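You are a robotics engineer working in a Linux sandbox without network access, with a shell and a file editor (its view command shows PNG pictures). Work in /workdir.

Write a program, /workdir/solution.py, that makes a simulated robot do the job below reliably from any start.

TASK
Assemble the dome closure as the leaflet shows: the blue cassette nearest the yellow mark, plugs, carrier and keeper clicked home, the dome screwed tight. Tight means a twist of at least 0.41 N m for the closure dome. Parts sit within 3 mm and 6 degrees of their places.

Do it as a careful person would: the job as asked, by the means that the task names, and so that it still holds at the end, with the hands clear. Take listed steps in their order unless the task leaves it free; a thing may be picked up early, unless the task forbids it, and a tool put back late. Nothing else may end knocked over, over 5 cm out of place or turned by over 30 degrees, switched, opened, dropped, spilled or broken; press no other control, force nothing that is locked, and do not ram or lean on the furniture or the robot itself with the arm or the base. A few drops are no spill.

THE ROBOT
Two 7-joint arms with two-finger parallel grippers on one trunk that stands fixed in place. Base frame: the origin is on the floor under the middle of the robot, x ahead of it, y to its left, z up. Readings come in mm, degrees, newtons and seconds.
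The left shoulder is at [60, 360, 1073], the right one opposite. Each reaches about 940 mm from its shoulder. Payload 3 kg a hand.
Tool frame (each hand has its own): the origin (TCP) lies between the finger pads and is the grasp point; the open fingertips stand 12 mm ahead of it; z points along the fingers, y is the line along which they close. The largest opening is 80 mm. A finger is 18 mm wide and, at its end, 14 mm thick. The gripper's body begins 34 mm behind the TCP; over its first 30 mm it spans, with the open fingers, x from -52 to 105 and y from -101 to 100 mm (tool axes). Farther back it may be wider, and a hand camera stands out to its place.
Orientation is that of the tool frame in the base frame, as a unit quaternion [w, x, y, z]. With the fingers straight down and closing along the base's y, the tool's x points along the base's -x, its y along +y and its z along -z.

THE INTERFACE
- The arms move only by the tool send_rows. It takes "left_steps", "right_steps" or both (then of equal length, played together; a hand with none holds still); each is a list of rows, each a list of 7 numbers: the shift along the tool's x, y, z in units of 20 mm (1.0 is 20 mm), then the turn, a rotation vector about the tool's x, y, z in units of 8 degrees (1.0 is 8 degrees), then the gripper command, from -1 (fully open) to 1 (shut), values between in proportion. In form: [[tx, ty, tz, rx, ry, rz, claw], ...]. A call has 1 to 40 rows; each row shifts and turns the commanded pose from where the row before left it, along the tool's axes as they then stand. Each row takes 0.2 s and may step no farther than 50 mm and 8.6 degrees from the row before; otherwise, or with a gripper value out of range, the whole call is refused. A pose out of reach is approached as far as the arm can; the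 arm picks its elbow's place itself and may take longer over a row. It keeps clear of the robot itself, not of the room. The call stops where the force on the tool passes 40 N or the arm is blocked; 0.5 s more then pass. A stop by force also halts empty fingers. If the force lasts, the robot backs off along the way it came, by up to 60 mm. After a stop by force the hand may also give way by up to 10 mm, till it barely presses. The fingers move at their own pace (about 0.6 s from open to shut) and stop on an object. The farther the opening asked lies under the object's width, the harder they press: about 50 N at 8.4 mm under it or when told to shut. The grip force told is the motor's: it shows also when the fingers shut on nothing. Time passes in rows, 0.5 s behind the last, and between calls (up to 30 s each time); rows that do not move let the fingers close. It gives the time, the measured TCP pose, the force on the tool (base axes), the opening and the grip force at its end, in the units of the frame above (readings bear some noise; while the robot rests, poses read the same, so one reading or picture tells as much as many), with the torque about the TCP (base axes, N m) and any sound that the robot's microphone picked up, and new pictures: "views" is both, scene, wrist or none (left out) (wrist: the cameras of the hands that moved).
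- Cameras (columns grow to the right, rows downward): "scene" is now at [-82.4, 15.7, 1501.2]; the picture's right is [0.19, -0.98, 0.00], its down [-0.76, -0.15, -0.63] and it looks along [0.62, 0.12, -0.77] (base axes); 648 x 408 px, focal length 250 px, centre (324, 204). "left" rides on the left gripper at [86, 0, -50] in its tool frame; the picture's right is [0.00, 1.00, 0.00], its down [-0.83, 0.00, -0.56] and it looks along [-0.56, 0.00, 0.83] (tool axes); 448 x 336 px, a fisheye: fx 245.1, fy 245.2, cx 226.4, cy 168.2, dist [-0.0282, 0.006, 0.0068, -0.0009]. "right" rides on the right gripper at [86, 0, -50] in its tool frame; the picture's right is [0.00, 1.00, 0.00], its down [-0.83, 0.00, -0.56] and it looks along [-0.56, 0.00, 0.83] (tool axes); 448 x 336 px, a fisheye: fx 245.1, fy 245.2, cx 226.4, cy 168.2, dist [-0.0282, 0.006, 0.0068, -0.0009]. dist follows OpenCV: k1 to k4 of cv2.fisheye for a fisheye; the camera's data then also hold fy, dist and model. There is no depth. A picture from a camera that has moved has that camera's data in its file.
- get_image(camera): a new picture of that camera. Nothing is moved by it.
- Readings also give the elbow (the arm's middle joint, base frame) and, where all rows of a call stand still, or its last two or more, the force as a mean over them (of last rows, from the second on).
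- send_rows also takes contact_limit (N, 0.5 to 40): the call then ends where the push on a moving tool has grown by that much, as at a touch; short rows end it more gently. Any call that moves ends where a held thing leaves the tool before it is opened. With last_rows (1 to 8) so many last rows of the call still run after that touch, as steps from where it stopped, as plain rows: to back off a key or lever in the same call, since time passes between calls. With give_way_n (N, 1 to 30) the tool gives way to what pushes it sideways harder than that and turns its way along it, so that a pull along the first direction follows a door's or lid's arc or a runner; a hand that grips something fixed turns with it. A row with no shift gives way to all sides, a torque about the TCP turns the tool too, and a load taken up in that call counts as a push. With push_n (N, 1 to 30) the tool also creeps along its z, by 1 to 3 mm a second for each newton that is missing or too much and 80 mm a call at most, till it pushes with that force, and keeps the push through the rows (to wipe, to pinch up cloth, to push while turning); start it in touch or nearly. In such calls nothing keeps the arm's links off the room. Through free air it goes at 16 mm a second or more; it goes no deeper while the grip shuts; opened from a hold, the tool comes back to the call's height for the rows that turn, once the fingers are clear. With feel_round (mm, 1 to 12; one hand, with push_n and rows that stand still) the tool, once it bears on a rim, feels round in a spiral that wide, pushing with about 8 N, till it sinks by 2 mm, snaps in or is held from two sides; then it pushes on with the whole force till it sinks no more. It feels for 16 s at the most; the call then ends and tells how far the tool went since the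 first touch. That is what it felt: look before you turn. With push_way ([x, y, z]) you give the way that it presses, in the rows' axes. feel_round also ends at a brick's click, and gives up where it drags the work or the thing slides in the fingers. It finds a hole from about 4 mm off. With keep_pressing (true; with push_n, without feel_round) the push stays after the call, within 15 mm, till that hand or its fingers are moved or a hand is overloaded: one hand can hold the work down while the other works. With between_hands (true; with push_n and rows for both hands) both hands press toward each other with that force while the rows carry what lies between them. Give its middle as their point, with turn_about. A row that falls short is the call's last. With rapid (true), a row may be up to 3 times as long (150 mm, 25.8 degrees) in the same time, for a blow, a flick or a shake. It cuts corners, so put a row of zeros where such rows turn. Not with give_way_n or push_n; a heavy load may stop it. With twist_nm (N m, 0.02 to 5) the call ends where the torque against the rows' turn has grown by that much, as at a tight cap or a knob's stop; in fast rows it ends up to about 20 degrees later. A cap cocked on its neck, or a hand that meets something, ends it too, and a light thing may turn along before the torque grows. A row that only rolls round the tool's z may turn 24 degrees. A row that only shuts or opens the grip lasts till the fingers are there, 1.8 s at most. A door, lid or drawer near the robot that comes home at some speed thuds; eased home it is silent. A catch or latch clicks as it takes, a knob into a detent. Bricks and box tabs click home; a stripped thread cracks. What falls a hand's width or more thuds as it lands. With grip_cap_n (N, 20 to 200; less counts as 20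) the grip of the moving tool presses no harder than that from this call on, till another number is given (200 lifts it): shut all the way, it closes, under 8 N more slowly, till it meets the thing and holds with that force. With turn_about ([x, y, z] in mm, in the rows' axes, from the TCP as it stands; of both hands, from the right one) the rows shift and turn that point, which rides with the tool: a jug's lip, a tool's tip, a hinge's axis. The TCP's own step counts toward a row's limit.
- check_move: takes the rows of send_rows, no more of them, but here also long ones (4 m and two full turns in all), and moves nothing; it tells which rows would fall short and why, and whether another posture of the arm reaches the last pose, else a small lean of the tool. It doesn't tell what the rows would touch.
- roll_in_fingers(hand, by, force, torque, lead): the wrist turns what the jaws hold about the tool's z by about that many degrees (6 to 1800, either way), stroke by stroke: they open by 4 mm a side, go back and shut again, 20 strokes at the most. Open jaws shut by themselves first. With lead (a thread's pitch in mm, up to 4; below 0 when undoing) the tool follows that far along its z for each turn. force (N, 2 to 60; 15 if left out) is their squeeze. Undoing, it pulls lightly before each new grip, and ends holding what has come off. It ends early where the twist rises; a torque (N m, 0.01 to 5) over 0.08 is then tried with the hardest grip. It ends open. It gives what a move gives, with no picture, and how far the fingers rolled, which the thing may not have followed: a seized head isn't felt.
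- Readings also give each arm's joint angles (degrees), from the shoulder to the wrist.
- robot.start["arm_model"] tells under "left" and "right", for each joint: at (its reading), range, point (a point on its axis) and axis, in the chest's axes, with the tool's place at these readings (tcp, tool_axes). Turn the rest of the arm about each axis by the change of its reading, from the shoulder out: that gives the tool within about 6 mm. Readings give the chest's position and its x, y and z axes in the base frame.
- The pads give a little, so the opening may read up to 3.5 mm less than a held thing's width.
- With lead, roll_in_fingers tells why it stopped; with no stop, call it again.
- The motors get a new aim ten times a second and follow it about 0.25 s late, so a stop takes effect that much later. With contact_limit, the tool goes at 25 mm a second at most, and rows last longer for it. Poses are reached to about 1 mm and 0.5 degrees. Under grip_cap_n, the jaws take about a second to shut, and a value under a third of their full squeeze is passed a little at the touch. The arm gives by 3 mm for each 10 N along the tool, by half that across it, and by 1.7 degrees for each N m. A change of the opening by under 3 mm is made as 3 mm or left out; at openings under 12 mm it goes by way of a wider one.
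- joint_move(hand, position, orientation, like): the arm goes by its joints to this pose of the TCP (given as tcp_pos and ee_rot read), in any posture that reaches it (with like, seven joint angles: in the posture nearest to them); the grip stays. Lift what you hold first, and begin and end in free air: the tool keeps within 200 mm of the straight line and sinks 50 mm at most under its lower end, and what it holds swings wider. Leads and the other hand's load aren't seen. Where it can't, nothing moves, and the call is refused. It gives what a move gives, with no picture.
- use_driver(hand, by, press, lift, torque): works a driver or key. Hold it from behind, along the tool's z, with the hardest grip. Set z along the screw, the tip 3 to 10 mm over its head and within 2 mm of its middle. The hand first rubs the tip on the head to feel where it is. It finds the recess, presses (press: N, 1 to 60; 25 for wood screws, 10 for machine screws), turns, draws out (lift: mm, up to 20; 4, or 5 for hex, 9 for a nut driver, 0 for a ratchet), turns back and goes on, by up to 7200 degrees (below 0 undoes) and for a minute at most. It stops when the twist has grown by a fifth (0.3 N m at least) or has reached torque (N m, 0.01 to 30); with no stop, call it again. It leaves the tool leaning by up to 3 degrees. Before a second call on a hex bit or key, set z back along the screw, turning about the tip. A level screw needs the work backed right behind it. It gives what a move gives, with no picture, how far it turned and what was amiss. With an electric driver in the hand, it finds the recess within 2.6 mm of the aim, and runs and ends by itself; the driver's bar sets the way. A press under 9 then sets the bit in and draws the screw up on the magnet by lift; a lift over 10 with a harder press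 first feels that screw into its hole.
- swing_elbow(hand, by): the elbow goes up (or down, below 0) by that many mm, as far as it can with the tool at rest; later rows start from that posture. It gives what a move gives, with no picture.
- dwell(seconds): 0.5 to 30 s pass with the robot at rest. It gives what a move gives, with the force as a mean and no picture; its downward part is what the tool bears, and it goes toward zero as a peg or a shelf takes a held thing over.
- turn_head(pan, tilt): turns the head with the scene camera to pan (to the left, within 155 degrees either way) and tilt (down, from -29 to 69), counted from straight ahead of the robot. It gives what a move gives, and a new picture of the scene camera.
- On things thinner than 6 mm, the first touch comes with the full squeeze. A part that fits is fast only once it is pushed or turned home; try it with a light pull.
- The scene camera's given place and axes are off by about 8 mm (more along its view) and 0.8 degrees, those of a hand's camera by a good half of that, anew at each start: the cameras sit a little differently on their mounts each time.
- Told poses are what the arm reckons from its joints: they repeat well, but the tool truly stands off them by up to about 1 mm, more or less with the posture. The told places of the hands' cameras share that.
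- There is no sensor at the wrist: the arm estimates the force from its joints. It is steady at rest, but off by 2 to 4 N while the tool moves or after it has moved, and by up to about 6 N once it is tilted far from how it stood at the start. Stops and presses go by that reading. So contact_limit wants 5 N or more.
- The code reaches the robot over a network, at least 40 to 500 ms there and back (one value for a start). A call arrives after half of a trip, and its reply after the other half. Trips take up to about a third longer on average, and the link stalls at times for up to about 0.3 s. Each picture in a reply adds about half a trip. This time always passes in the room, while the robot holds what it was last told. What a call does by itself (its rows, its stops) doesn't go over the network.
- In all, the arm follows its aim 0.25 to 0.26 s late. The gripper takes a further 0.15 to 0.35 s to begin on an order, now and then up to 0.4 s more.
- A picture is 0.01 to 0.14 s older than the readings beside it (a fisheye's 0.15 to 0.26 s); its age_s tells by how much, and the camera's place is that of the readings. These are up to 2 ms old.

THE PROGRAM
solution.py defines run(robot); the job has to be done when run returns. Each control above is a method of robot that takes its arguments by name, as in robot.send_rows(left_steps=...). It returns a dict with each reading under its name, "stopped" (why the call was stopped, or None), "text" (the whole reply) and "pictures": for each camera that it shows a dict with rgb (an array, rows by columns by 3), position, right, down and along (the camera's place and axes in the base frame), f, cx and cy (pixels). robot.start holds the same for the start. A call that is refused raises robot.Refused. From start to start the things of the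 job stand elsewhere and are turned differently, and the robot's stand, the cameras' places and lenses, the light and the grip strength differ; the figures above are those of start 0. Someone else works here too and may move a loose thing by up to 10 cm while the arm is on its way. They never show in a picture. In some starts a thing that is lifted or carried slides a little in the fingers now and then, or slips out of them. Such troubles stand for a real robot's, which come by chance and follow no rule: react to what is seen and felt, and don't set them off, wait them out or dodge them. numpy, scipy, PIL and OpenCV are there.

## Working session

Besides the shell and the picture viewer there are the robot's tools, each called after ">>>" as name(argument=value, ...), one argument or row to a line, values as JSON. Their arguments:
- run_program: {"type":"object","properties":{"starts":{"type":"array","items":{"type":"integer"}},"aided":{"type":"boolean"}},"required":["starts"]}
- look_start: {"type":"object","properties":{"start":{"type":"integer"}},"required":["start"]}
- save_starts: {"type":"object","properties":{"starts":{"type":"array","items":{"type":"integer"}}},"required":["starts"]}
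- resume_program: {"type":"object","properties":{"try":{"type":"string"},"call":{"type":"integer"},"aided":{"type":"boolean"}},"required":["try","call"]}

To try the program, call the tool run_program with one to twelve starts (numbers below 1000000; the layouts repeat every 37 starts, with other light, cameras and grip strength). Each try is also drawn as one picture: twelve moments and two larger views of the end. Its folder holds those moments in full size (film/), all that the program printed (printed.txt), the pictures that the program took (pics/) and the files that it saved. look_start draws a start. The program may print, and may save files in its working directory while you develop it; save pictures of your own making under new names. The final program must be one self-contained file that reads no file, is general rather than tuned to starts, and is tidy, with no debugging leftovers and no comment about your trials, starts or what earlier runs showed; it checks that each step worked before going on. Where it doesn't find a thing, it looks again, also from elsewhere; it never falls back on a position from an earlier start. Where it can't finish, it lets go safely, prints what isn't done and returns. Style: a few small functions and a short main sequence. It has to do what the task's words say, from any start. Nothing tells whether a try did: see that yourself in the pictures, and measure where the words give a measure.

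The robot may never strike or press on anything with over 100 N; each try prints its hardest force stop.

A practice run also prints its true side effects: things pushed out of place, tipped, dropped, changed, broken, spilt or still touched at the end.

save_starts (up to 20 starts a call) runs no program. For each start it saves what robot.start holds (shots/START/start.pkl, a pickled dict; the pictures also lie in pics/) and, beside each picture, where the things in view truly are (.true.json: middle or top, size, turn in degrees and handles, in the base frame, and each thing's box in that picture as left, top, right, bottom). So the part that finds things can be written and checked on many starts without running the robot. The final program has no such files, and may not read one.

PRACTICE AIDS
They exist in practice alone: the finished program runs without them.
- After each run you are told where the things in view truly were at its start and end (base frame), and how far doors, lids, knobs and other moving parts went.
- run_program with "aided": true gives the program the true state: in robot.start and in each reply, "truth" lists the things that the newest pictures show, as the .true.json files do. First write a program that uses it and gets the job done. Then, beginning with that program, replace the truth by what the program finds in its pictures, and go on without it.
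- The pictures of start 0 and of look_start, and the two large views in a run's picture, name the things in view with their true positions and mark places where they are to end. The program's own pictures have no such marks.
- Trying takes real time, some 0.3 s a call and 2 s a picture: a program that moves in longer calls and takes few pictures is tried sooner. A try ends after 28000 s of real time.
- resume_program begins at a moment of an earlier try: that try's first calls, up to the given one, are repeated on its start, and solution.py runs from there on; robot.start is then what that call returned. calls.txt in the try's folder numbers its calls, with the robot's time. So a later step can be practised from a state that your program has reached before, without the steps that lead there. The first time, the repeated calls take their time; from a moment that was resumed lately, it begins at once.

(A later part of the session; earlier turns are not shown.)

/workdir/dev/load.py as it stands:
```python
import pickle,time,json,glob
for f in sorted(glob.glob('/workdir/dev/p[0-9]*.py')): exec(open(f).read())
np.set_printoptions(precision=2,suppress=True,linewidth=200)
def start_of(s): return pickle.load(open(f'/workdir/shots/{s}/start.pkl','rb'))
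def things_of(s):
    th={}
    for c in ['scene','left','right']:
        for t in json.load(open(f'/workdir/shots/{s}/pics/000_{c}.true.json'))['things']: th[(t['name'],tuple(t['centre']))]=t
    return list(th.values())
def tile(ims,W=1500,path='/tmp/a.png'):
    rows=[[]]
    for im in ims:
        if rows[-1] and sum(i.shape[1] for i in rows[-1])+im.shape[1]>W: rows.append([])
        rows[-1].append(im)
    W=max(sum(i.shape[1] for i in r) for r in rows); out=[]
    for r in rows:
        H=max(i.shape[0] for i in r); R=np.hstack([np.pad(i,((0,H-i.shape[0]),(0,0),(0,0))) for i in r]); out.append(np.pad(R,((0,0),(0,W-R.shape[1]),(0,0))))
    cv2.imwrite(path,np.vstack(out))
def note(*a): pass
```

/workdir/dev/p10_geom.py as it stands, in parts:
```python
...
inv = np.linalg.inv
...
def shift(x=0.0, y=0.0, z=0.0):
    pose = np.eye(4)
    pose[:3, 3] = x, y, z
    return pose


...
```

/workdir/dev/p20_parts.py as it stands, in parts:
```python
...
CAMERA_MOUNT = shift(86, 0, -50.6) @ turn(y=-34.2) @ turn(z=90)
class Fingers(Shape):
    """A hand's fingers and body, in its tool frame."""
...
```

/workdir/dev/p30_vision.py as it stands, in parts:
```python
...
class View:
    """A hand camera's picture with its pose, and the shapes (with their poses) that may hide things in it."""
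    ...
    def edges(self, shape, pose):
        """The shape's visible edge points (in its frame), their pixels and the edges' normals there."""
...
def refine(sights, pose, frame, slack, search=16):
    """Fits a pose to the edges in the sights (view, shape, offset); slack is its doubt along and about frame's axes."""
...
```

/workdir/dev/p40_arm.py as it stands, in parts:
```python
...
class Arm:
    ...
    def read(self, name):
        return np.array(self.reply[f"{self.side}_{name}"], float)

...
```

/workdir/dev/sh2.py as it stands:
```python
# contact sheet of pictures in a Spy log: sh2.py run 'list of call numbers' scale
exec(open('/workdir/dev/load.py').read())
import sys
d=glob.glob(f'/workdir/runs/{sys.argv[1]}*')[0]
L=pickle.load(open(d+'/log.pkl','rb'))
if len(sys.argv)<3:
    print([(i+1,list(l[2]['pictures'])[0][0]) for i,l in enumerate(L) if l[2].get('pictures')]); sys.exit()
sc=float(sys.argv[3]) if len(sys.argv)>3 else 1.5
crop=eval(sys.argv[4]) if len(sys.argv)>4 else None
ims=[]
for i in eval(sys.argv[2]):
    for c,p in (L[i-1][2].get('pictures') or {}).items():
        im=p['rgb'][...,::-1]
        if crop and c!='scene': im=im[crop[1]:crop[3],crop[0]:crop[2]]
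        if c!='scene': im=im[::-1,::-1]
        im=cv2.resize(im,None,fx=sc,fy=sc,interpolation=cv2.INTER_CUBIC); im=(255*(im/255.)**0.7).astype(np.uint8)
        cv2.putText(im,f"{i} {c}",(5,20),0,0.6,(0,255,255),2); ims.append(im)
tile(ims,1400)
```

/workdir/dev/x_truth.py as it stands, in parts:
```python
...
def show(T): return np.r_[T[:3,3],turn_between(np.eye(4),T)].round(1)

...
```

>>> run_program(
  starts=[37,38,40,41],
  aided=true,
)

```text
start 37: the program ran to its end; ended at 570 s after 257 calls; force stops 1, the hardest at 42 N; side effects: none; picture: runs/028_start37/film.png
truly, at the start (base frame, mm): closure base middle [559.0, 185.0, 766.0], turned -32.0 degrees; blue splice cassette middle [454.0, 367.0, 788.0], turned -22.0 degrees; orange splice cassette middle [469.0, 406.0, 788.0], turned -22.0 degrees; green splice cassette middle [438.0, 328.0, 788.0], turned -22.0 degrees; sealing ring middle [660.0, -31.0, 744.0], turned 150.0 degrees; port plug middle [697.0, 210.0, 748.0], turned 79.0 degrees; port plug middle [502.0, 49.0, 748.0], turned -75.0 degrees; cassette carrier middle [357.0, 234.0, 755.0], turned -170.0 degrees; cassette keeper middle [799.0, 14.0, 747.0], turned 18.0 degrees; closure dome middle [877.0, 117.0, 787.0], turned -97.0 degrees; slotted stand middle [454.0, 367.0, 753.0], turned -22.0 degrees; leaflet middle [884.0, 409.0, 873.0], turned -43.0 degrees
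truly, at the end (base frame, mm): closure base middle [559.0, 185.0, 766.0], turned -33.0 degrees; blue splice cassette middle [454.0, 367.0, 788.0], turned -22.0 degrees; orange splice cassette middle [469.0, 406.0, 788.0], turned -22.0 degrees; green splice cassette middle [438.0, 328.0, 788.0], turned -22.0 degrees; sealing ring middle [559.0, 185.0, 768.0], turned -138.0 degrees; port plug middle [590.0, 19.0, 748.0], turned -90.0 degrees; port plug middle [502.0, 49.0, 748.0], turned -75.0 degrees; cassette carrier middle [357.0, 234.0, 755.0], turned -170.0 degrees; cassette keeper middle [799.0, 14.0, 747.0], turned 18.0 degrees; closure dome middle [877.0, 117.0, 787.0], turned -97.0 degrees; slotted stand middle [454.0, 367.0, 753.0], turned -22.0 degrees
first plug: the first plug can't be set in as it is held; trying again
first plug: the first plug can't be set in as it is held; trying again
first plug: the first plug doesn't click home; trying again
Stopped: the first plug keeps failing. Not done: the first plug isn't set in, the second plug isn't set in, th

start 38: the program ran to its end; ended at 630 s after 270 calls; force stops 0; side effects: none; picture: runs/028_start38/film.png
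truly, at the start (base frame, mm): closure base middle [558.0, 102.0, 766.0], turned -46.0 degrees; blue splice cassette middle [487.0, 245.0, 788.0], turned -44.0 degrees; orange splice cassette middle [516.0, 276.0, 788.0], turned -44.0 degrees; green splice cassette middle [458.0, 215.0, 788.0], turned -44.0 degrees; sealing ring middle [667.0, -92.0, 744.0], turned -153.0 degrees; port plug middle [602.0, 178.0, 748.0], turned 149.0 degrees; port plug middle [596.0, 327.0, 748.0], turned 129.0 degrees; cassette carrier middle [364.0, 257.0, 755.0], turned 71.0 degrees; cassette keeper middle [431.0, 4.0, 747.0], turned -89.0 degrees; closure dome middle [778.0, 40.0, 787.0], turned 52.0 degrees; slotted stand middle [487.0, 245.0, 753.0], turned -44.0 degrees; leaflet middle [815.0, 330.0, 873.0], turned -40.0 degrees
truly, at the end (base frame, mm): closure base middle [558.0, 102.0, 766.0], turned -46.0 degrees; blue splice cassette middle [487.0, 245.0, 788.0], turned -44.0 degrees; orange splice cassette middle [516.0, 276.0, 788.0], turned -44.0 degrees; green splice cassette middle [458.0, 215.0, 788.0], turned -44.0 degrees; sealing ring middle [558.0, 102.0, 768.0], turned -78.0 degrees; port plug middle [602.0, 178.0, 748.0], turned 149.0 degrees; port plug middle [596.0, 327.0, 748.0], turned 129.0 degrees; cassette carrier middle [364.0, 257.0, 755.0], turned 71.0 degrees; cassette keeper middle [431.0, 4.0, 747.0], turned -89.0 degrees; closure dome middle [778.0, 40.0, 787.0], turned 52.0 degrees
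first plug: the first plug has been moved; trying again
first plug: the first plug has been moved; trying again
first plug: the first plug has been moved; trying again
first plug: the first plug has been moved; trying again
first plug: the first plug has been moved; trying again
first plug: the first plug has been moved; trying again
first plug: the first plug has been moved; trying again
first plug: the first plug has been moved; trying again
first plug: the first plug has been moved; trying again
first plug: the first plug has been moved; trying again
Stopped: the first plug keeps failing. Not done: the first plug isn't set in, the second plug isn't set in, th

start 40: the program ran to its end; ended at 633 s after 287 calls; force stops 1, the hardest at 42 N; side effects: none; picture: runs/028_start40/film.png
truly, at the start (base frame, mm): closure base middle [621.0, 102.0, 766.0], turned 89.0 degrees; blue splice cassette middle [443.0, 164.0, 788.0], turned -45.0 degrees; orange splice cassette middle [473.0, 194.0, 788.0], turned -45.0 degrees; green splice cassette middle [414.0, 134.0, 788.0], turned -45.0 degrees; sealing ring middle [715.0, -97.0, 744.0], turned 170.0 degrees; port plug middle [482.0, -9.0, 748.0], turned 143.0 degrees; port plug middle [529.0, 297.0, 748.0], turned 6.0 degrees; cassette carrier middle [356.0, 91.0, 755.0], turned 45.0 degrees; cassette keeper middle [616.0, -151.0, 747.0], turned -27.0 degrees; closure dome middle [818.0, -13.0, 787.0], turned 122.0 degrees; slotted stand middle [443.0, 164.0, 753.0], turned -45.0 degrees; leaflet middle [832.0, 289.0, 873.0], turned -45.0 degrees
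truly, at the end (base frame, mm): closure base middle [622.0, 102.0, 766.0], turned 89.0 degrees; blue splice cassette middle [443.0, 164.0, 788.0], turned -45.0 degrees; orange splice cassette middle [473.0, 194.0, 788.0], turned -45.0 degrees; green splice cassette middle [414.0, 134.0, 788.0], turned -45.0 degrees; sealing ring middle [622.0, 102.0, 768.0], turned -162.0 degrees; port plug middle [506.0, -4.0, 748.0], turned 134.0 degrees; port plug middle [529.0, 297.0, 748.0], turned 6.0 degrees; cassette carrier middle [356.0, 91.0, 755.0], turned 45.0 degrees; cassette keeper middle [616.0, -151.0, 747.0], turned -27.0 degrees; closure dome middle [818.0, -13.0, 787.0], turned 122.0 degrees
first plug: the first plug can't be set in as it is held; trying again
first plug: the first plug doesn't click home; trying again
first plug: the first plug can't be set in as it is held; trying again
first plug: the first plug can't be set in as it is held; trying again
first plug: stopped in row 5 (left hand): the held thing left the tool; the commanded pose is now the measured
Stopped: the first plug keeps failing. Not done: the first plug isn't set in, the second plug isn't set in, th

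start 41: the program ran to its end; ended at 81 s after 52 calls; force stops 0; side effects: none; picture: runs/028_start41/film.png
truly, at the start (base frame, mm): closure base middle [500.0, -16.0, 766.0], turned -106.0 degrees; blue splice cassette middle [490.0, 218.0, 788.0], turned -91.0 degrees; orange splice cassette middle [532.0, 217.0, 788.0], turned -91.0 degrees; green splice cassette middle [448.0, 219.0, 788.0], turned -91.0 degrees; sealing ring middle [372.0, -237.0, 744.0], turned -18.0 degrees; port plug middle [626.0, 85.0, 748.0], turned -126.0 degrees; port plug middle [288.0, -18.0, 748.0], turned -92.0 degrees; cassette carrier middle [304.0, -91.0, 755.0], turned 12.0 degrees; cassette keeper middle [361.0, 191.0, 747.0], turned 126.0 degrees; closure dome middle [546.0, -228.0, 787.0], turned 96.0 degrees; slotted stand middle [490.0, 218.0, 753.0], turned -91.0 degrees; leaflet middle [798.0, -80.0, 873.0], turned -91.0 degrees
truly, at the end (base frame, mm): closure base middle [500.0, -16.0, 766.0], turned -106.0 degrees; blue splice cassette middle [490.0, 218.0, 788.0], turned -91.0 degrees; orange splice cassette middle [532.0, 217.0, 788.0], turned -91.0 degrees; green splice cassette middle [448.0, 219.0, 788.0], turned -91.0 degrees; sealing ring middle [372.0, -237.0, 744.0], turned -18.0 degrees; port plug middle [626.0, 85.0, 748.0], turned -126.0 degrees; port plug middle [288.0, -18.0, 748.0], turned -92.0 degrees; cassette carrier middle [304.0, -91.0, 755.0], turned 12.0 degrees; cassette keeper middle [361.0, 191.0, 747.0], turned 126.0 degrees; closure dome middle [546.0, -228.0, 787.0], turned 96.0 degrees
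Stopped: the right camera doesn't show its fingers. Not done: the ring isn't set in, the first plug isn't set
```

```bash
cd /workdir/runs; sed -n 8,75p 028_start37/out.txt | cut -c1-190
```

```text
  first plug found q0.78 n545 [698.8 219.4 748.2  76.1  64.6 -76.1]
  second plug found q0.81 n283 [504.5  38.2 747.9 -79.6  62.   79.5]
  mark [ 0.68 -0.03]
  PLAN ring right [0] 0.8 direct
  ring found q0.68 n339 [-0.   0.5 -0.8 -0.2  0.2 -0. ]
  ring tracked q0.64 n295 [ 0.3  0.5  0.3  0.1 -0.  -0. ]
  ring held q0.65 n259 [-0.2  0.1  0.1  0.1  0.1 -0. ]
  ring held q0.69 n258 [ 0.2  0.1 -0.4 -0.2 -0.1  0. ]
  base found q0.51 n352 [ 0.1  0.2  0.4 -0.2 -0.1  0.1]
  ring held q0.69 n258 [ 0.  -0.  -0.1 -0.1  0.   0. ]
  base tracked q0.52 n333 [-0.   0.1  0.2  0.  -0.  -0. ]
[51] t119 in [534.5 146.  805.5] F[0.  0.8 1.1] T[-0.01  0.07  0.22] w6.1 g40.5 
     off [ 0.4  0.5  0.3  0.1 -0.  -0.1]
  ring seated q0.70 n181 [-0.3 -0.  -0.9 -0.5 -0.7  0. ]
   truth sealing ring [559.0, 185.0, 768.0] -137.0 0 [764.0, 772.0]
  PLAN first plug left [7] 3.4 [ 597.5   27.5  747.9  100.8   41.8 -100.8]
  first plug found q0.64 n121 [ 0.7  1.4 -0.1  0.7 -0.   0. ]
  first plug tracked q0.53 n122 [-0.1  0.1 -0.2 -0.1  0.  -0. ]
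  first plug held q0.88 n73 [ 0.5  0.3 -0.6 -0.2  0.1 -0. ]
  PLAN first plug left [7] 3.4 [ 597.5   27.5  747.9  100.8   41.8 -100.8]
  first plug found q0.66 n125 [ 0.6 -0.9  0.1 -0.   0.   0. ]
  first plug tracked q0.52 n124 [ 0.2 -0.2 -0.1 -0.2  0.   0. ]
  first plug held q0.89 n74 [ 0.4  0.3 -0.  -0.1  0.1 -0.2]
  PLAN first plug left [7] 3.4 [ 597.5   27.5  747.9  100.8   41.8 -100.8]
  first plug found q0.66 n141 [-0.1  0.   0.  -0.1  0.  -0. ]
  first plug tracked q0.47 n131 [-0.1  0.5 -0.1 -0.6  0.  -0. ]
  first plug held q0.88 n75 [-0.4  0.4  0.5  0.1 -0.1 -0.2]
  PLAN first plug left [0] 2.4 direct
  first plug found q0.71 n140 [-0.5 -0.3 -0.   0.4 -0.1 -0. ]
  first plug tracked q0.61 n144 [ 0.4 -0.1 -0.1  0.2 -0.  -0. ]
  first plug held q0.62 n97 [ 1.3 -0.2 -0.6  0.2 -2.1 -0.1]
first plug: the first plug can't be set in as it is held; trying again
[111] t242 TROUBLE [582.5  13.1 801.6] F[ 0.45 -0.2  -1.46] T[ 0.08 -0.01  0.05] w14.7 g44.2 
[111] t136 TROUBLE [ 299.8 -459.8 1129.7] F[ 0.4  0.2 -0.2] T[ 0.11  0.2  -0.04] w17.0 g0.1 
  base found q0.71 n715 [-0.4 -0.2 -0.5 -0.1  0.   0.1]
  first plug found q0.80 n142 [ 0.1 -0.1 -1.4 -0.1 -0.2 -0.3]
  PLAN first plug left [7] 3.4 [ 597.5   27.5  747.9  100.8   41.8 -100.8]
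  first plug found q0.68 n123 [ 0.6 -0.2  0.  -0.4  0.   0. ]
  first plug tracked q0.57 n122 [-0.1 -0.4 -0.1  0.9  0.  -0. ]
  first plug held q0.88 n74 [ 0.1  0.3 -0.2 -0.5  0.  -0. ]
  PLAN first plug left [7] 3.4 [ 597.5   27.5  747.9  100.8   41.8 -100.8]
  first plug found q0.65 n123 [-0.1  0.3  0.  -0.1 -0.   0. ]
  first plug tracked q0.55 n129 [ 0.4 -0.1 -0.1 -0.   0.   0. ]
  first plug held q0.91 n74 [ 0.1  0.2 -0.1 -0.5  0.   0.2]
  PLAN first plug left [7] 3.4 [ 597.5   27.5  747.9  100.8   41.8 -100.8]
  first plug found q0.66 n125 [-0.2  0.4 -0.   0.   0.   0. ]
  first plug tracked q0.53 n122 [ 0.  -0.4 -0.1 -0.2  0.  -0. ]
  first plug held q0.90 n74 [ 0.5  0.3 -0.3 -0.2  0.1 -0.1]
  PLAN first plug left [7] 3.4 [ 597.5   27.5  747.9  100.8   41.8 -100.8]
  first plug found q0.65 n141 [-0.2 -0.1 -0.5 -0.1  0.   0.1]
  first plug tracked q0.56 n122 [ 0.4  0.1 -0.1 -0.2  0.  -0. ]
  first plug held q0.93 n75 [-0.1  0.3  0.1 -0.  -0.  -0.2]
  PLAN first plug left [0] 2.3 direct
  first plug found q0.64 n140 [-1.  -0.1  0.  -0.3 -0.  -0. ]
  first plug tracked q0.60 n144 [ 0.3  0.2 -0.1  0.6 -0.   0. ]
  first plug held q0.63 n95 [ 1.6  0.1 -0.8 -0.1 -1.7  0. ]
first plug: the first plug can't be set in as it is held; trying again
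[197] t422 TROUBLE [582.8  13.7 801.6] F[-0.49 -0.81 -2.05] T[ 0.11 -0.23  0.12] w14.6 g43.5 
[197] t136 TROUBLE [ 299.8 -459.8 1129.7] F[ 0.4  0.2 -0.2] T[ 0.11  0.2  -0.04] w17.0 g0.1 
  base found q0.72 n706 [ 0.3 -0.1  0.   0.  -0.   0. ]
  first plug found q0.81 n142 [ 0.1 -0.6 -2.   0.9 -0.5 -0. ]
  PLAN first plug right [0] 2.9 direct
  first plug found q0.65 n140 [ 0.1  0.2 -0.1 -0.5 -0.   0. ]
  first plug tracked q0.53 n144 [-0.  -0.  -0.   0.1 -0.  -0. ]
  first plug held q0.62 n96 [ 1.3  0.  -0.3 -0.1 -3.4  0.1]
  first plug held q0.64 n96 [-0.1  0.   0.  -0.   0.2  0. ]
  base found q0.48 n486 [-0.4 -0.1  0.2  0.1  0.  -0.1]
  first plug held q0.58 n96 [ 0.2 -0.1 -0.1  0.1  0.1 -0.1]
```

```bash
cd /workdir/runs; sed -n 20,42p 028_start38/out.txt | cut -c1-170; echo; sed -n 20,70p 028_start40/out.txt | grep -v TROUBLE| cut -c1-170
```

```text
     off [-0.2 -0.   0.  -0.1  0.  -0.3]
  ring seated q0.73 n183 [ 0.4  0.1 -0.7  0.1 -0.2  0. ]
   truth sealing ring [558.0, 102.0, 768.0] -78.0 0 [764.0, 772.0]
  PLAN first plug right [7] 3.8 [ 537.5  -12.5  747.9  100.8   41.8 -100.8]
  first plug found q0.56 n119 [ 1.3  0.  -0.4  1.8 -0.   0. ]
  first plug tracked q0.00 n0 [0. 0. 0. 0. 0. 0.]
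first plug: the first plug has been moved; trying again
[62] t40 TROUBLE [ 300.   460.6 1129.3] F[ 1.5 -0.3 -0.6] T[-0.05  0.29  0.08] w79.5 g0.0 
[62] t134 TROUBLE [601.3 178.1 752.8] F[0.45 0.83 1.17] T[-0.15  0.03  0.04] w38.0 g0.0 
  base found q0.63 n694 [ 0.3  0.2 -0.3  0.2 -0.1  0.1]
  first plug found q0.76 n146 [-0.1 -0.1  0.1 -1.4  0.  -0. ]
  PLAN first plug right [7] 3.8 [ 537.5  -12.5  747.9  100.8   41.8 -100.8]
  first plug found q0.53 n119 [-0.1  0.2 -0.   0.6 -0.   0. ]
  first plug tracked q0.00 n0 [0. 0. 0. 0. 0. 0.]
first plug: the first plug has been moved; trying again
[83] t170 TROUBLE [ 300.9  460.  1130.7] F[ 2.1 -0.7  0.1] T[ 0.1   0.15 -0.01] w79.5 g0.1 
[83] t184 TROUBLE [600.9 178.6 755.1] F[-0.76 -2.48  0.49] T[ 0.24 -0.05 -0.08] w38.9 g0.1 
  base found q0.66 n697 [-0.   0.1 -0.2  0.1 -0.1 -0.1]
  first plug found q0.75 n146 [-0.4 -0.2 -0.  -1.4  0.   0. ]
  PLAN first plug right [7] 3.8 [ 537.5  -12.5  747.9  100.8   41.8 -100.8]
  first plug found q0.58 n119 [ 0.5  0.4 -0.1  1.1  0.   0. ]
  first plug tracked q0.00 n0 [0. 0. 0. 0. 0. 0.]
first plug: the first plug has been moved; trying again

     off [ 0.1 -0.   0.5 -0.4  0.1 -0.1]
  ring seated q0.71 n181 [ 0.3 -0.1 -0.5  0.1  0.8 -0. ]
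   truth sealing ring [622.0, 102.0, 768.0] -162.0 0 [764.0, 772.0]
  PLAN first plug left [2] 3.4 [ 517.5    7.5  747.9  100.8   41.8 -100.8]
  first plug found q0.58 n145 [-0.3  0.5 -0.1  0.8  0.   0. ]
  first plug tracked q0.34 n144 [ 0.  -0.2 -0.1  0.4  0.   0. ]
  first plug held q0.56 n95 [-1.3 -0.1  0.7  0.1  1.4 -0.1]
  PLAN first plug left [0] 2.5 direct
  first plug found q0.59 n139 [-0.4  1.8 -0.   0.2 -0.   0. ]
  first plug tracked q0.50 n144 [-0.  -0.2  0.   0.1 -0.   0. ]
  first plug held q0.62 n96 [ 2.   0.  -2.2 -0.  -1.  -0. ]
first plug: the first plug can't be set in as it is held; trying again
  base found q0.64 n695 [-1.3 -0.5 -0.2 -0.1  0.1  0.1]
  first plug found q0.73 n142 [-0.6  1.1  0.   0.2  0.  -0. ]
  PLAN first plug right [4] 3.5 [ 517.5    7.5  747.9  100.8   41.8 -100.8]
  first plug found q0.60 n131 [ 2.2 -1.2 -1.6  0.4 -0.   0. ]
  first plug tracked q0.57 n118 [ 0.1  0.1  0.1 -0.5 -0.   0. ]
  first plug held q0.67 n69 [-0.6  0.1  0.4 -0.   1.  -0.2]
  PLAN first plug left [0] 2.9 direct
  first plug found q0.56 n140 [-2.7 -1.7  0.1 -1.1 -0.2 -0.2]
  first plug tracked q0.50 n144 [ 0.5  0.2 -0.   0.4 -0.  -0. ]
  first plug held q0.73 n96 [ 1.9  0.  -1.   0.  -1.4 -0. ]
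  first plug held q0.64 n97 [-0.7 -0.   0.5 -0.1 -0.2  0.1]
  base found q0.49 n472 [ 0.9 -0.1 -0.2  0.1 -0.2  0.5]
  first plug held q0.69 n98 [-0.1 -0.   0.3 -0.1  0.3  0.1]
  base tracked q0.58 n472 [ 0.  -0.   0.1  0.   0.  -0.3]
[133] t285 in [594.9 111.2 807.2] F[ 0.3 -0.5  0.9] T[ 0.03  0.06 -0.04] w14.6 g49.8 stopped in row 4 (left hand): the force on the tool changed by as much
     off [-0.  -0.4  2.   0.  -0.3  0.1]
[134] t287 push15 [594.9 111.1 807. ] F[-3.66  1.01 13.42] T[-0.02  0.02  0.01] w14.6 g49.3 
[135] t289 push22 [594.9 111.1 806.9] F[-6.08  1.64 21.6 ] T[-0.04 -0.02  0.  ] w14.6 g49.9 
[136] t291 push30 [594.9 111.2 806.8] F[-8.17  2.1  29.46] T[-0.09 -0.06  0.  ] w14.6 g50.0 
[137] t293 shove [595.4 111.7 807. ] F[-1.9 -0.5  5.9] T[ 0.06  0.16 -0.09] w14.6 g49.5 stops so far: 1, the hardest at 42 N | stopped in row 6 (left hand): the force on 
first plug: the first plug doesn't click home; trying again
  base found q0.65 n695 [-0.3  0.1 -0.1 -0.1  0.2 -0.3]
  first plug found q0.72 n142 [-1.   1.1  0.  -0.6 -0.   0. ]
  PLAN first plug right [4] 3.5 [ 517.5    7.5  747.9  100.8   41.8 -100.8]
  first plug found q0.57 n130 [ 2.5 -1.5 -1.   1.1  0.1  0. ]
  first plug tracked q0.54 n118 [ 0.5  0.2  0.  -0.7 -0.   0. ]
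  first plug held q0.66 n69 [-0.5  0.   0.2 -0.   1.  -0.1]
  PLAN first plug left [0] 2.3 direct
  first plug found q0.60 n140 [-2.  -0.8  0.2 -1.1  0.  -0.2]
  first plug tracked q0.54 n144 [ 0.3 -0.1 -0.1  0.4 -0.  -0. ]
  first plug held q0.74 n96 [ 1.3  0.1 -1.4 -0.1 -1.2  0. ]
first plug: the first plug can't be set in as it is held; trying again
  base found q0.65 n694 [ 0.   0.1 -0.2 -0.1  0.  -0.1]
```

```bash
cd /workdir/dev; cat > lg.py <<'E'
# lg.py RUN "calls" name : truth of a thing at those calls, with the moving tcp
exec(open('/workdir/dev/load.py').read())
import sys
L=pickle.load(open(glob.glob(f'/workdir/runs/{sys.argv[1]}*')[0]+'/log.pkl','rb'))
for i in eval(sys.argv[2]):
    n,k,r=L[i-1]; side='left' if 'left_steps' in k or k.get('hand')=='left' else 'right'
    print(i,n[:4],side[0],r[side+'_tcp_pos'],r[side+'_width'],'P' if r.get('pictures') else '',r.get('heard') or '',[(t['centre'],t['yaw'],t['tilt'],t['foot_top_z']) for t in r.get('truth') or [] if any(x in t['name'] for x in sys.argv[3:])])
E
python lg.py 028_start40 "range(120,139)" plug; python sh2.py 028_start40 "range(120,139)" 1.5 "(120,60,340,260)"
```

```text
120 send l [479.0, -30.8, 791.8] 32.3 P  [([508.0, -2.0, 748.0], 135.0, 90, [738.0, 758.0]), ([529.0, 297.0, 748.0], 6.0, 90, [740.0, 756.0])]
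121 send l [489.4, -19.9, 774.0] 32.3   [([508.0, -2.0, 748.0], 135.0, 90, [738.0, 758.0]), ([529.0, 297.0, 748.0], 6.0, 90, [740.0, 756.0])]
122 send l [502.4, -8.1, 757.2] 32.3   [([508.0, -2.0, 748.0], 135.0, 90, [738.0, 758.0]), ([529.0, 297.0, 748.0], 6.0, 90, [740.0, 756.0])]
123 send l [502.3, -8.4, 757.5] 32.3 P  [([508.0, -2.0, 748.0], 135.0, 90, [738.0, 758.0]), ([529.0, 297.0, 748.0], 6.0, 90, [740.0, 756.0])]
124 send l [502.1, -8.5, 757.5] 14.6   [([509.0, -2.0, 748.0], 135.0, 90, [739.0, 757.0]), ([529.0, 297.0, 748.0], 6.0, 90, [740.0, 756.0])]
125 send l [502.2, -8.5, 802.9] 14.6   [([509.0, -2.0, 793.0], 135.0, 90, [784.0, 802.0]), ([529.0, 297.0, 748.0], 6.0, 90, [740.0, 756.0])]
126 send l [502.1, -8.7, 802.7] 14.6 P  [([509.0, -2.0, 793.0], 135.0, 90, [784.0, 802.0]), ([529.0, 297.0, 748.0], 6.0, 90, [740.0, 756.0])]
127 send l [593.2, 111.0, 843.1] 14.6   [([591.0, 102.0, 833.0], 84.0, 2, [822.0, 844.0]), ([529.0, 297.0, 748.0], 6.0, 90, [740.0, 756.0])]
128 send l [593.8, 109.5, 827.5] 14.6   [([591.0, 101.0, 818.0], 83.0, 1, [806.0, 829.0]), ([529.0, 297.0, 748.0], 6.0, 90, [740.0, 756.0])]
129 send l [593.8, 109.7, 827.5] 14.6 P  [([591.0, 101.0, 818.0], 83.0, 2, [806.0, 829.0]), ([529.0, 297.0, 748.0], 6.0, 90, [740.0, 756.0])]
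130 send l [595.1, 110.4, 815.8] 14.6   [([593.0, 102.0, 806.0], 84.0, 2, [795.0, 817.0]), ([529.0, 297.0, 748.0], 6.0, 90, [740.0, 756.0])]
131 send l [595.1, 110.4, 816.0] 14.6 P  [([593.0, 102.0, 806.0], 84.0, 2, [795.0, 817.0]), ([529.0, 297.0, 748.0], 6.0, 90, [740.0, 756.0])]
132 send l [594.9, 111.4, 813.1] 14.6   [([592.0, 102.0, 803.0], 84.0, 1, [792.0, 814.0]), ([529.0, 297.0, 748.0], 6.0, 90, [740.0, 756.0])]
133 send l [594.9, 111.2, 807.2] 14.6   [([592.0, 102.0, 797.0], 84.0, 1, [786.0, 808.0]), ([529.0, 297.0, 748.0], 6.0, 90, [740.0, 756.0])]
134 send l [594.9, 111.1, 807.0] 14.6   [([592.0, 102.0, 797.0], 84.0, 2, [786.0, 808.0]), ([529.0, 297.0, 748.0], 6.0, 90, [740.0, 756.0])]
135 send l [594.9, 111.1, 806.9] 14.6   [([592.0, 102.0, 797.0], 84.0, 2, [785.0, 808.0]), ([529.0, 297.0, 748.0], 6.0, 90, [740.0, 756.0])]
136 send l [594.9, 111.2, 806.8] 14.6   [([592.0, 102.0, 797.0], 84.0, 2, [785.0, 808.0]), ([529.0, 297.0, 748.0], 6.0, 90, [740.0, 756.0])]
137 send l [595.4, 111.7, 807.0] 14.6   [([593.0, 103.0, 797.0], 83.0, 2, [786.0, 808.0]), ([529.0, 297.0, 748.0], 6.0, 90, [740.0, 756.0])]
138 send l [595.4, 111.5, 823.9] 14.6   [([593.0, 103.0, 814.0], 84.0, 2, [803.0, 825.0]), ([529.0, 297.0, 748.0], 6.0, 90, [740.0, 756.0])]
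```

View /tmp/a.png

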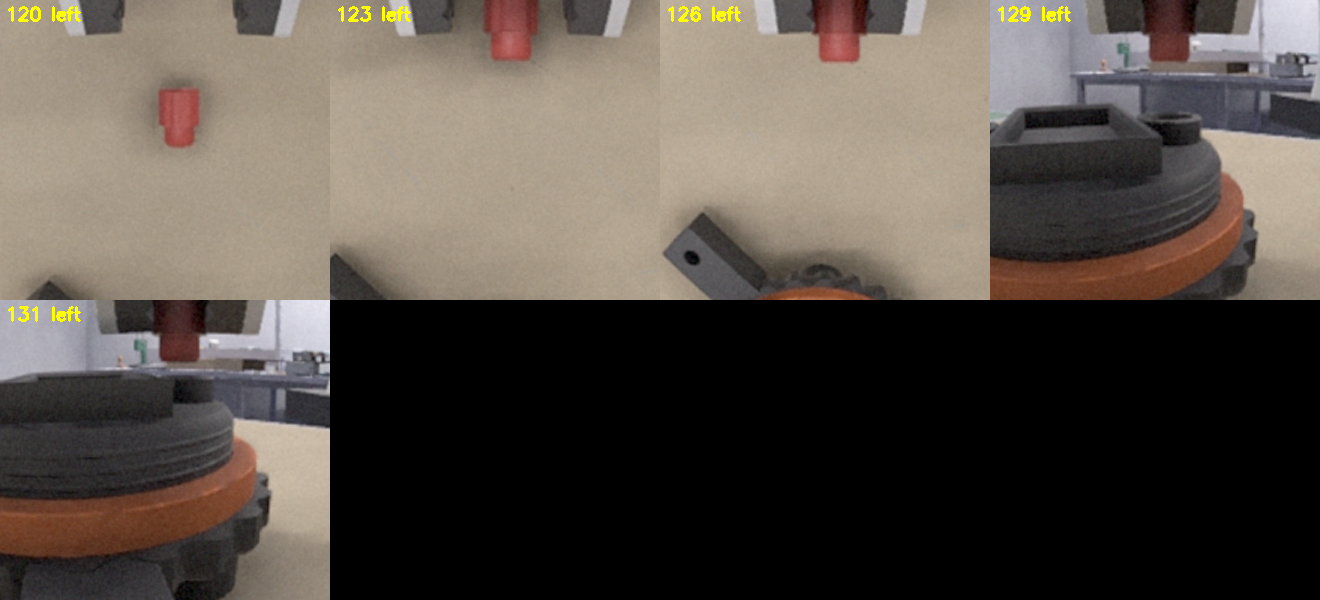

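```bash
cd /workdir/dev; python sh2.py 028_start41 "range(7,52)" 0.62; cat > c2.py <<'E'
exec(open('/workdir/dev/load.py').read()); exec(open('/workdir/dev/x_truth.py').read())
import sys
L=pickle.load(open(glob.glob(f'/workdir/runs/{sys.argv[1]}*')[0]+'/log.pkl','rb'))
for side in('left','right'):
    P=[(r['pictures'][side],r[side+'_width']) for n,k,r in L if side in (r.get('pictures') or {})][:int(sys.argv[2])]
    for i in range(0,len(P)-2,3):
        sights=[(View(p,CAMERA_MOUNT),Fingers(w),np.eye(4)) for p,w in P[i:i+3]]
        fit=refine(sights,np.eye(4),CAMERA_MOUNT,[4,4,4,.4,.4,.4],30)
        print(side,[w for p,w in P[i:i+3]],round(fit.quality,2),show(inv(CAMERA_MOUNT)@inv(fit.pose)@CAMERA_MOUNT))
E
python c2.py 028_start41 30
```

```text
left [19.6, 49.7, 79.7] 0.87 [-3.1  4.8  1.  -0.4 -0.4  0.2]
right [20.3, 50.2, 79.9] 0.22 [ 1.4 -7.1  1.   0.   0.1 -0. ]
right [19.6, 49.7, 79.6] 0.19 [ 1.8 -6.3  2.2  0.2  0.  -0. ]
right [20.3, 50.2, 79.9] 0.21 [ 1.4 -7.1  1.1 -0.   0.1  0. ]
right [19.6, 49.7, 79.6] 0.18 [ 1.9 -6.3  2.2  0.2  0.   0. ]
right [20.0, 49.9, 79.9] 0.21 [ 1.3 -7.3  0.7 -0.   0.1 -0. ]
```

View /tmp/a.png

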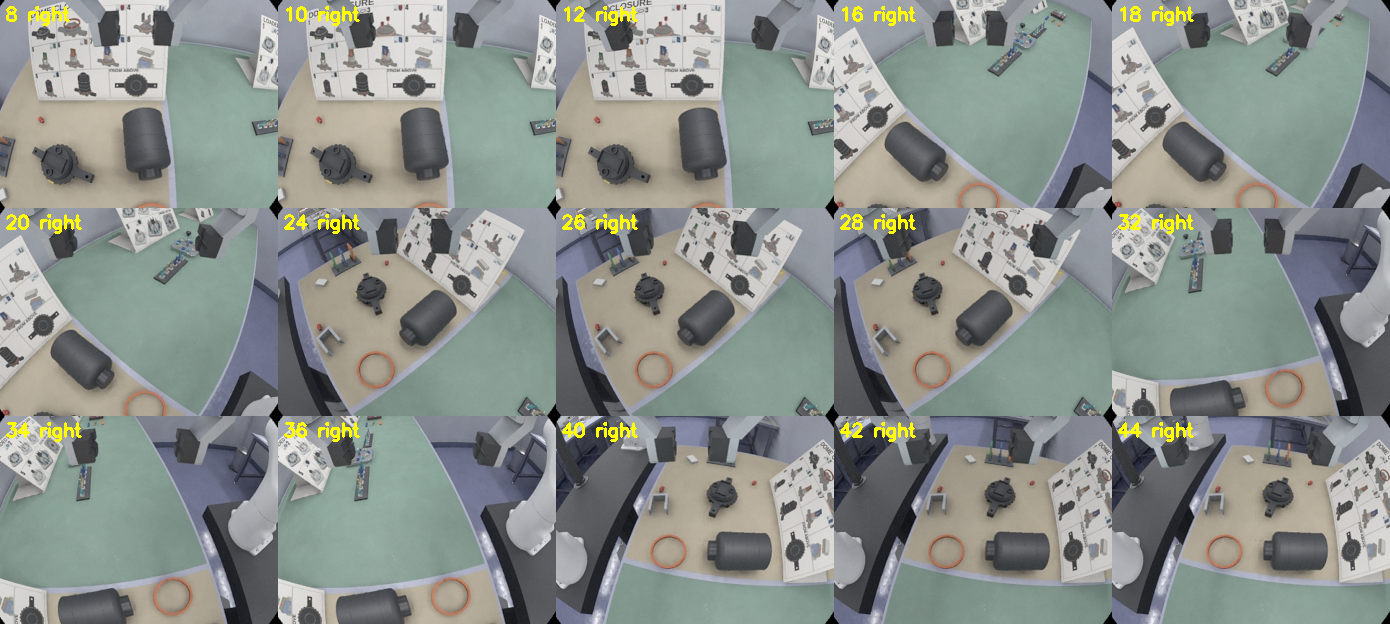

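```bash
cd /workdir/dev; export OMP_NUM_THREADS=1 OPENBLAS_NUM_THREADS=1; cat > c3.py <<'E'
exec(open('/workdir/dev/load.py').read()); exec(open('/workdir/dev/x_truth.py').read())
import sys
L=pickle.load(open(glob.glob(f'/workdir/runs/{sys.argv[1]}*')[0]+'/log.pkl','rb'))
side='right'
P=[(r['pictures'][side],r[side+'_width']) for n,k,r in L if side in (r.get('pictures') or {})][9:12]
sights=[(View(p,CAMERA_MOUNT),Fingers(w),np.eye(4)) for p,w in P]
res=[]
t0=time.time()
for d in product((-7,0,7),repeat=3):
    p0=CAMERA_MOUNT@shift(*d)@inv(CAMERA_MOUNT)
    fit=refine(sights,p0,CAMERA_MOUNT,[4,4,4,.4,.4,.4],30); res.append(fit)
print(time.time()-t0)
res.sort(key=lambda f:-f.quality)
for fit in res[:8]: print(round(fit.quality,2),show(inv(CAMERA_MOUNT)@inv(fit.pose)@CAMERA_MOUNT))
print({k:v for k,v in P[0][0].items() if k!='rgb'})
ims=[]
for v,sh,_ in sights:
    im=cv2.resize(v.lens['rgb'][...,::-1].copy(),None,fx=3,fy=3)
    for pose,c in((np.eye(4),(0,0,255)),(res[0].pose,(0,255,0))):
        for p in v.edges(sh,pose)[1]: cv2.circle(im,tuple(np.int32(p*3+1)),1,c,-1)
    ims.append(im[660:])
tile(ims,1400)
E
python c3.py 028_start41
```

```text
1.830122947692871
0.84 [-0.4 -3.1 13.  -0.5 -0.1  0.1]
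0.84 [-0.3 -3.1 13.1 -0.5 -0.1  0.1]
0.84 [-0.3 -3.1 13.  -0.5 -0.1  0.1]
0.83 [-0.3 -3.1 13.1 -0.5 -0.2  0.1]
0.23 [-2.4 -4.4  9.4  0.1 -0.3  0.1]
0.22 [ 2.3 -5.9  3.6  0.1 -0.  -0. ]
0.21 [-5.6  1.6  6.1 -0.1  0.1  0.1]
0.19 [-10.1  -6.5   2.    0.   -0.2   0.2]
{'position': array([ 464.5, -214.8, 1130.8]), 'right': array([ 0.98, -0.17,  0.  ]), 'down': array([-0.14, -0.82,  0.56]), 'along': array([-0.09, -0.55, -0.83]), 'f': 245.1, 'cx': 226.4, 'cy': 168.2, 'fy': 245.2, 'dist': array([-0.03,  0.01,  0.01, -0.  ]), 'model': 'fisheye', 'age_s': 0.182}
```

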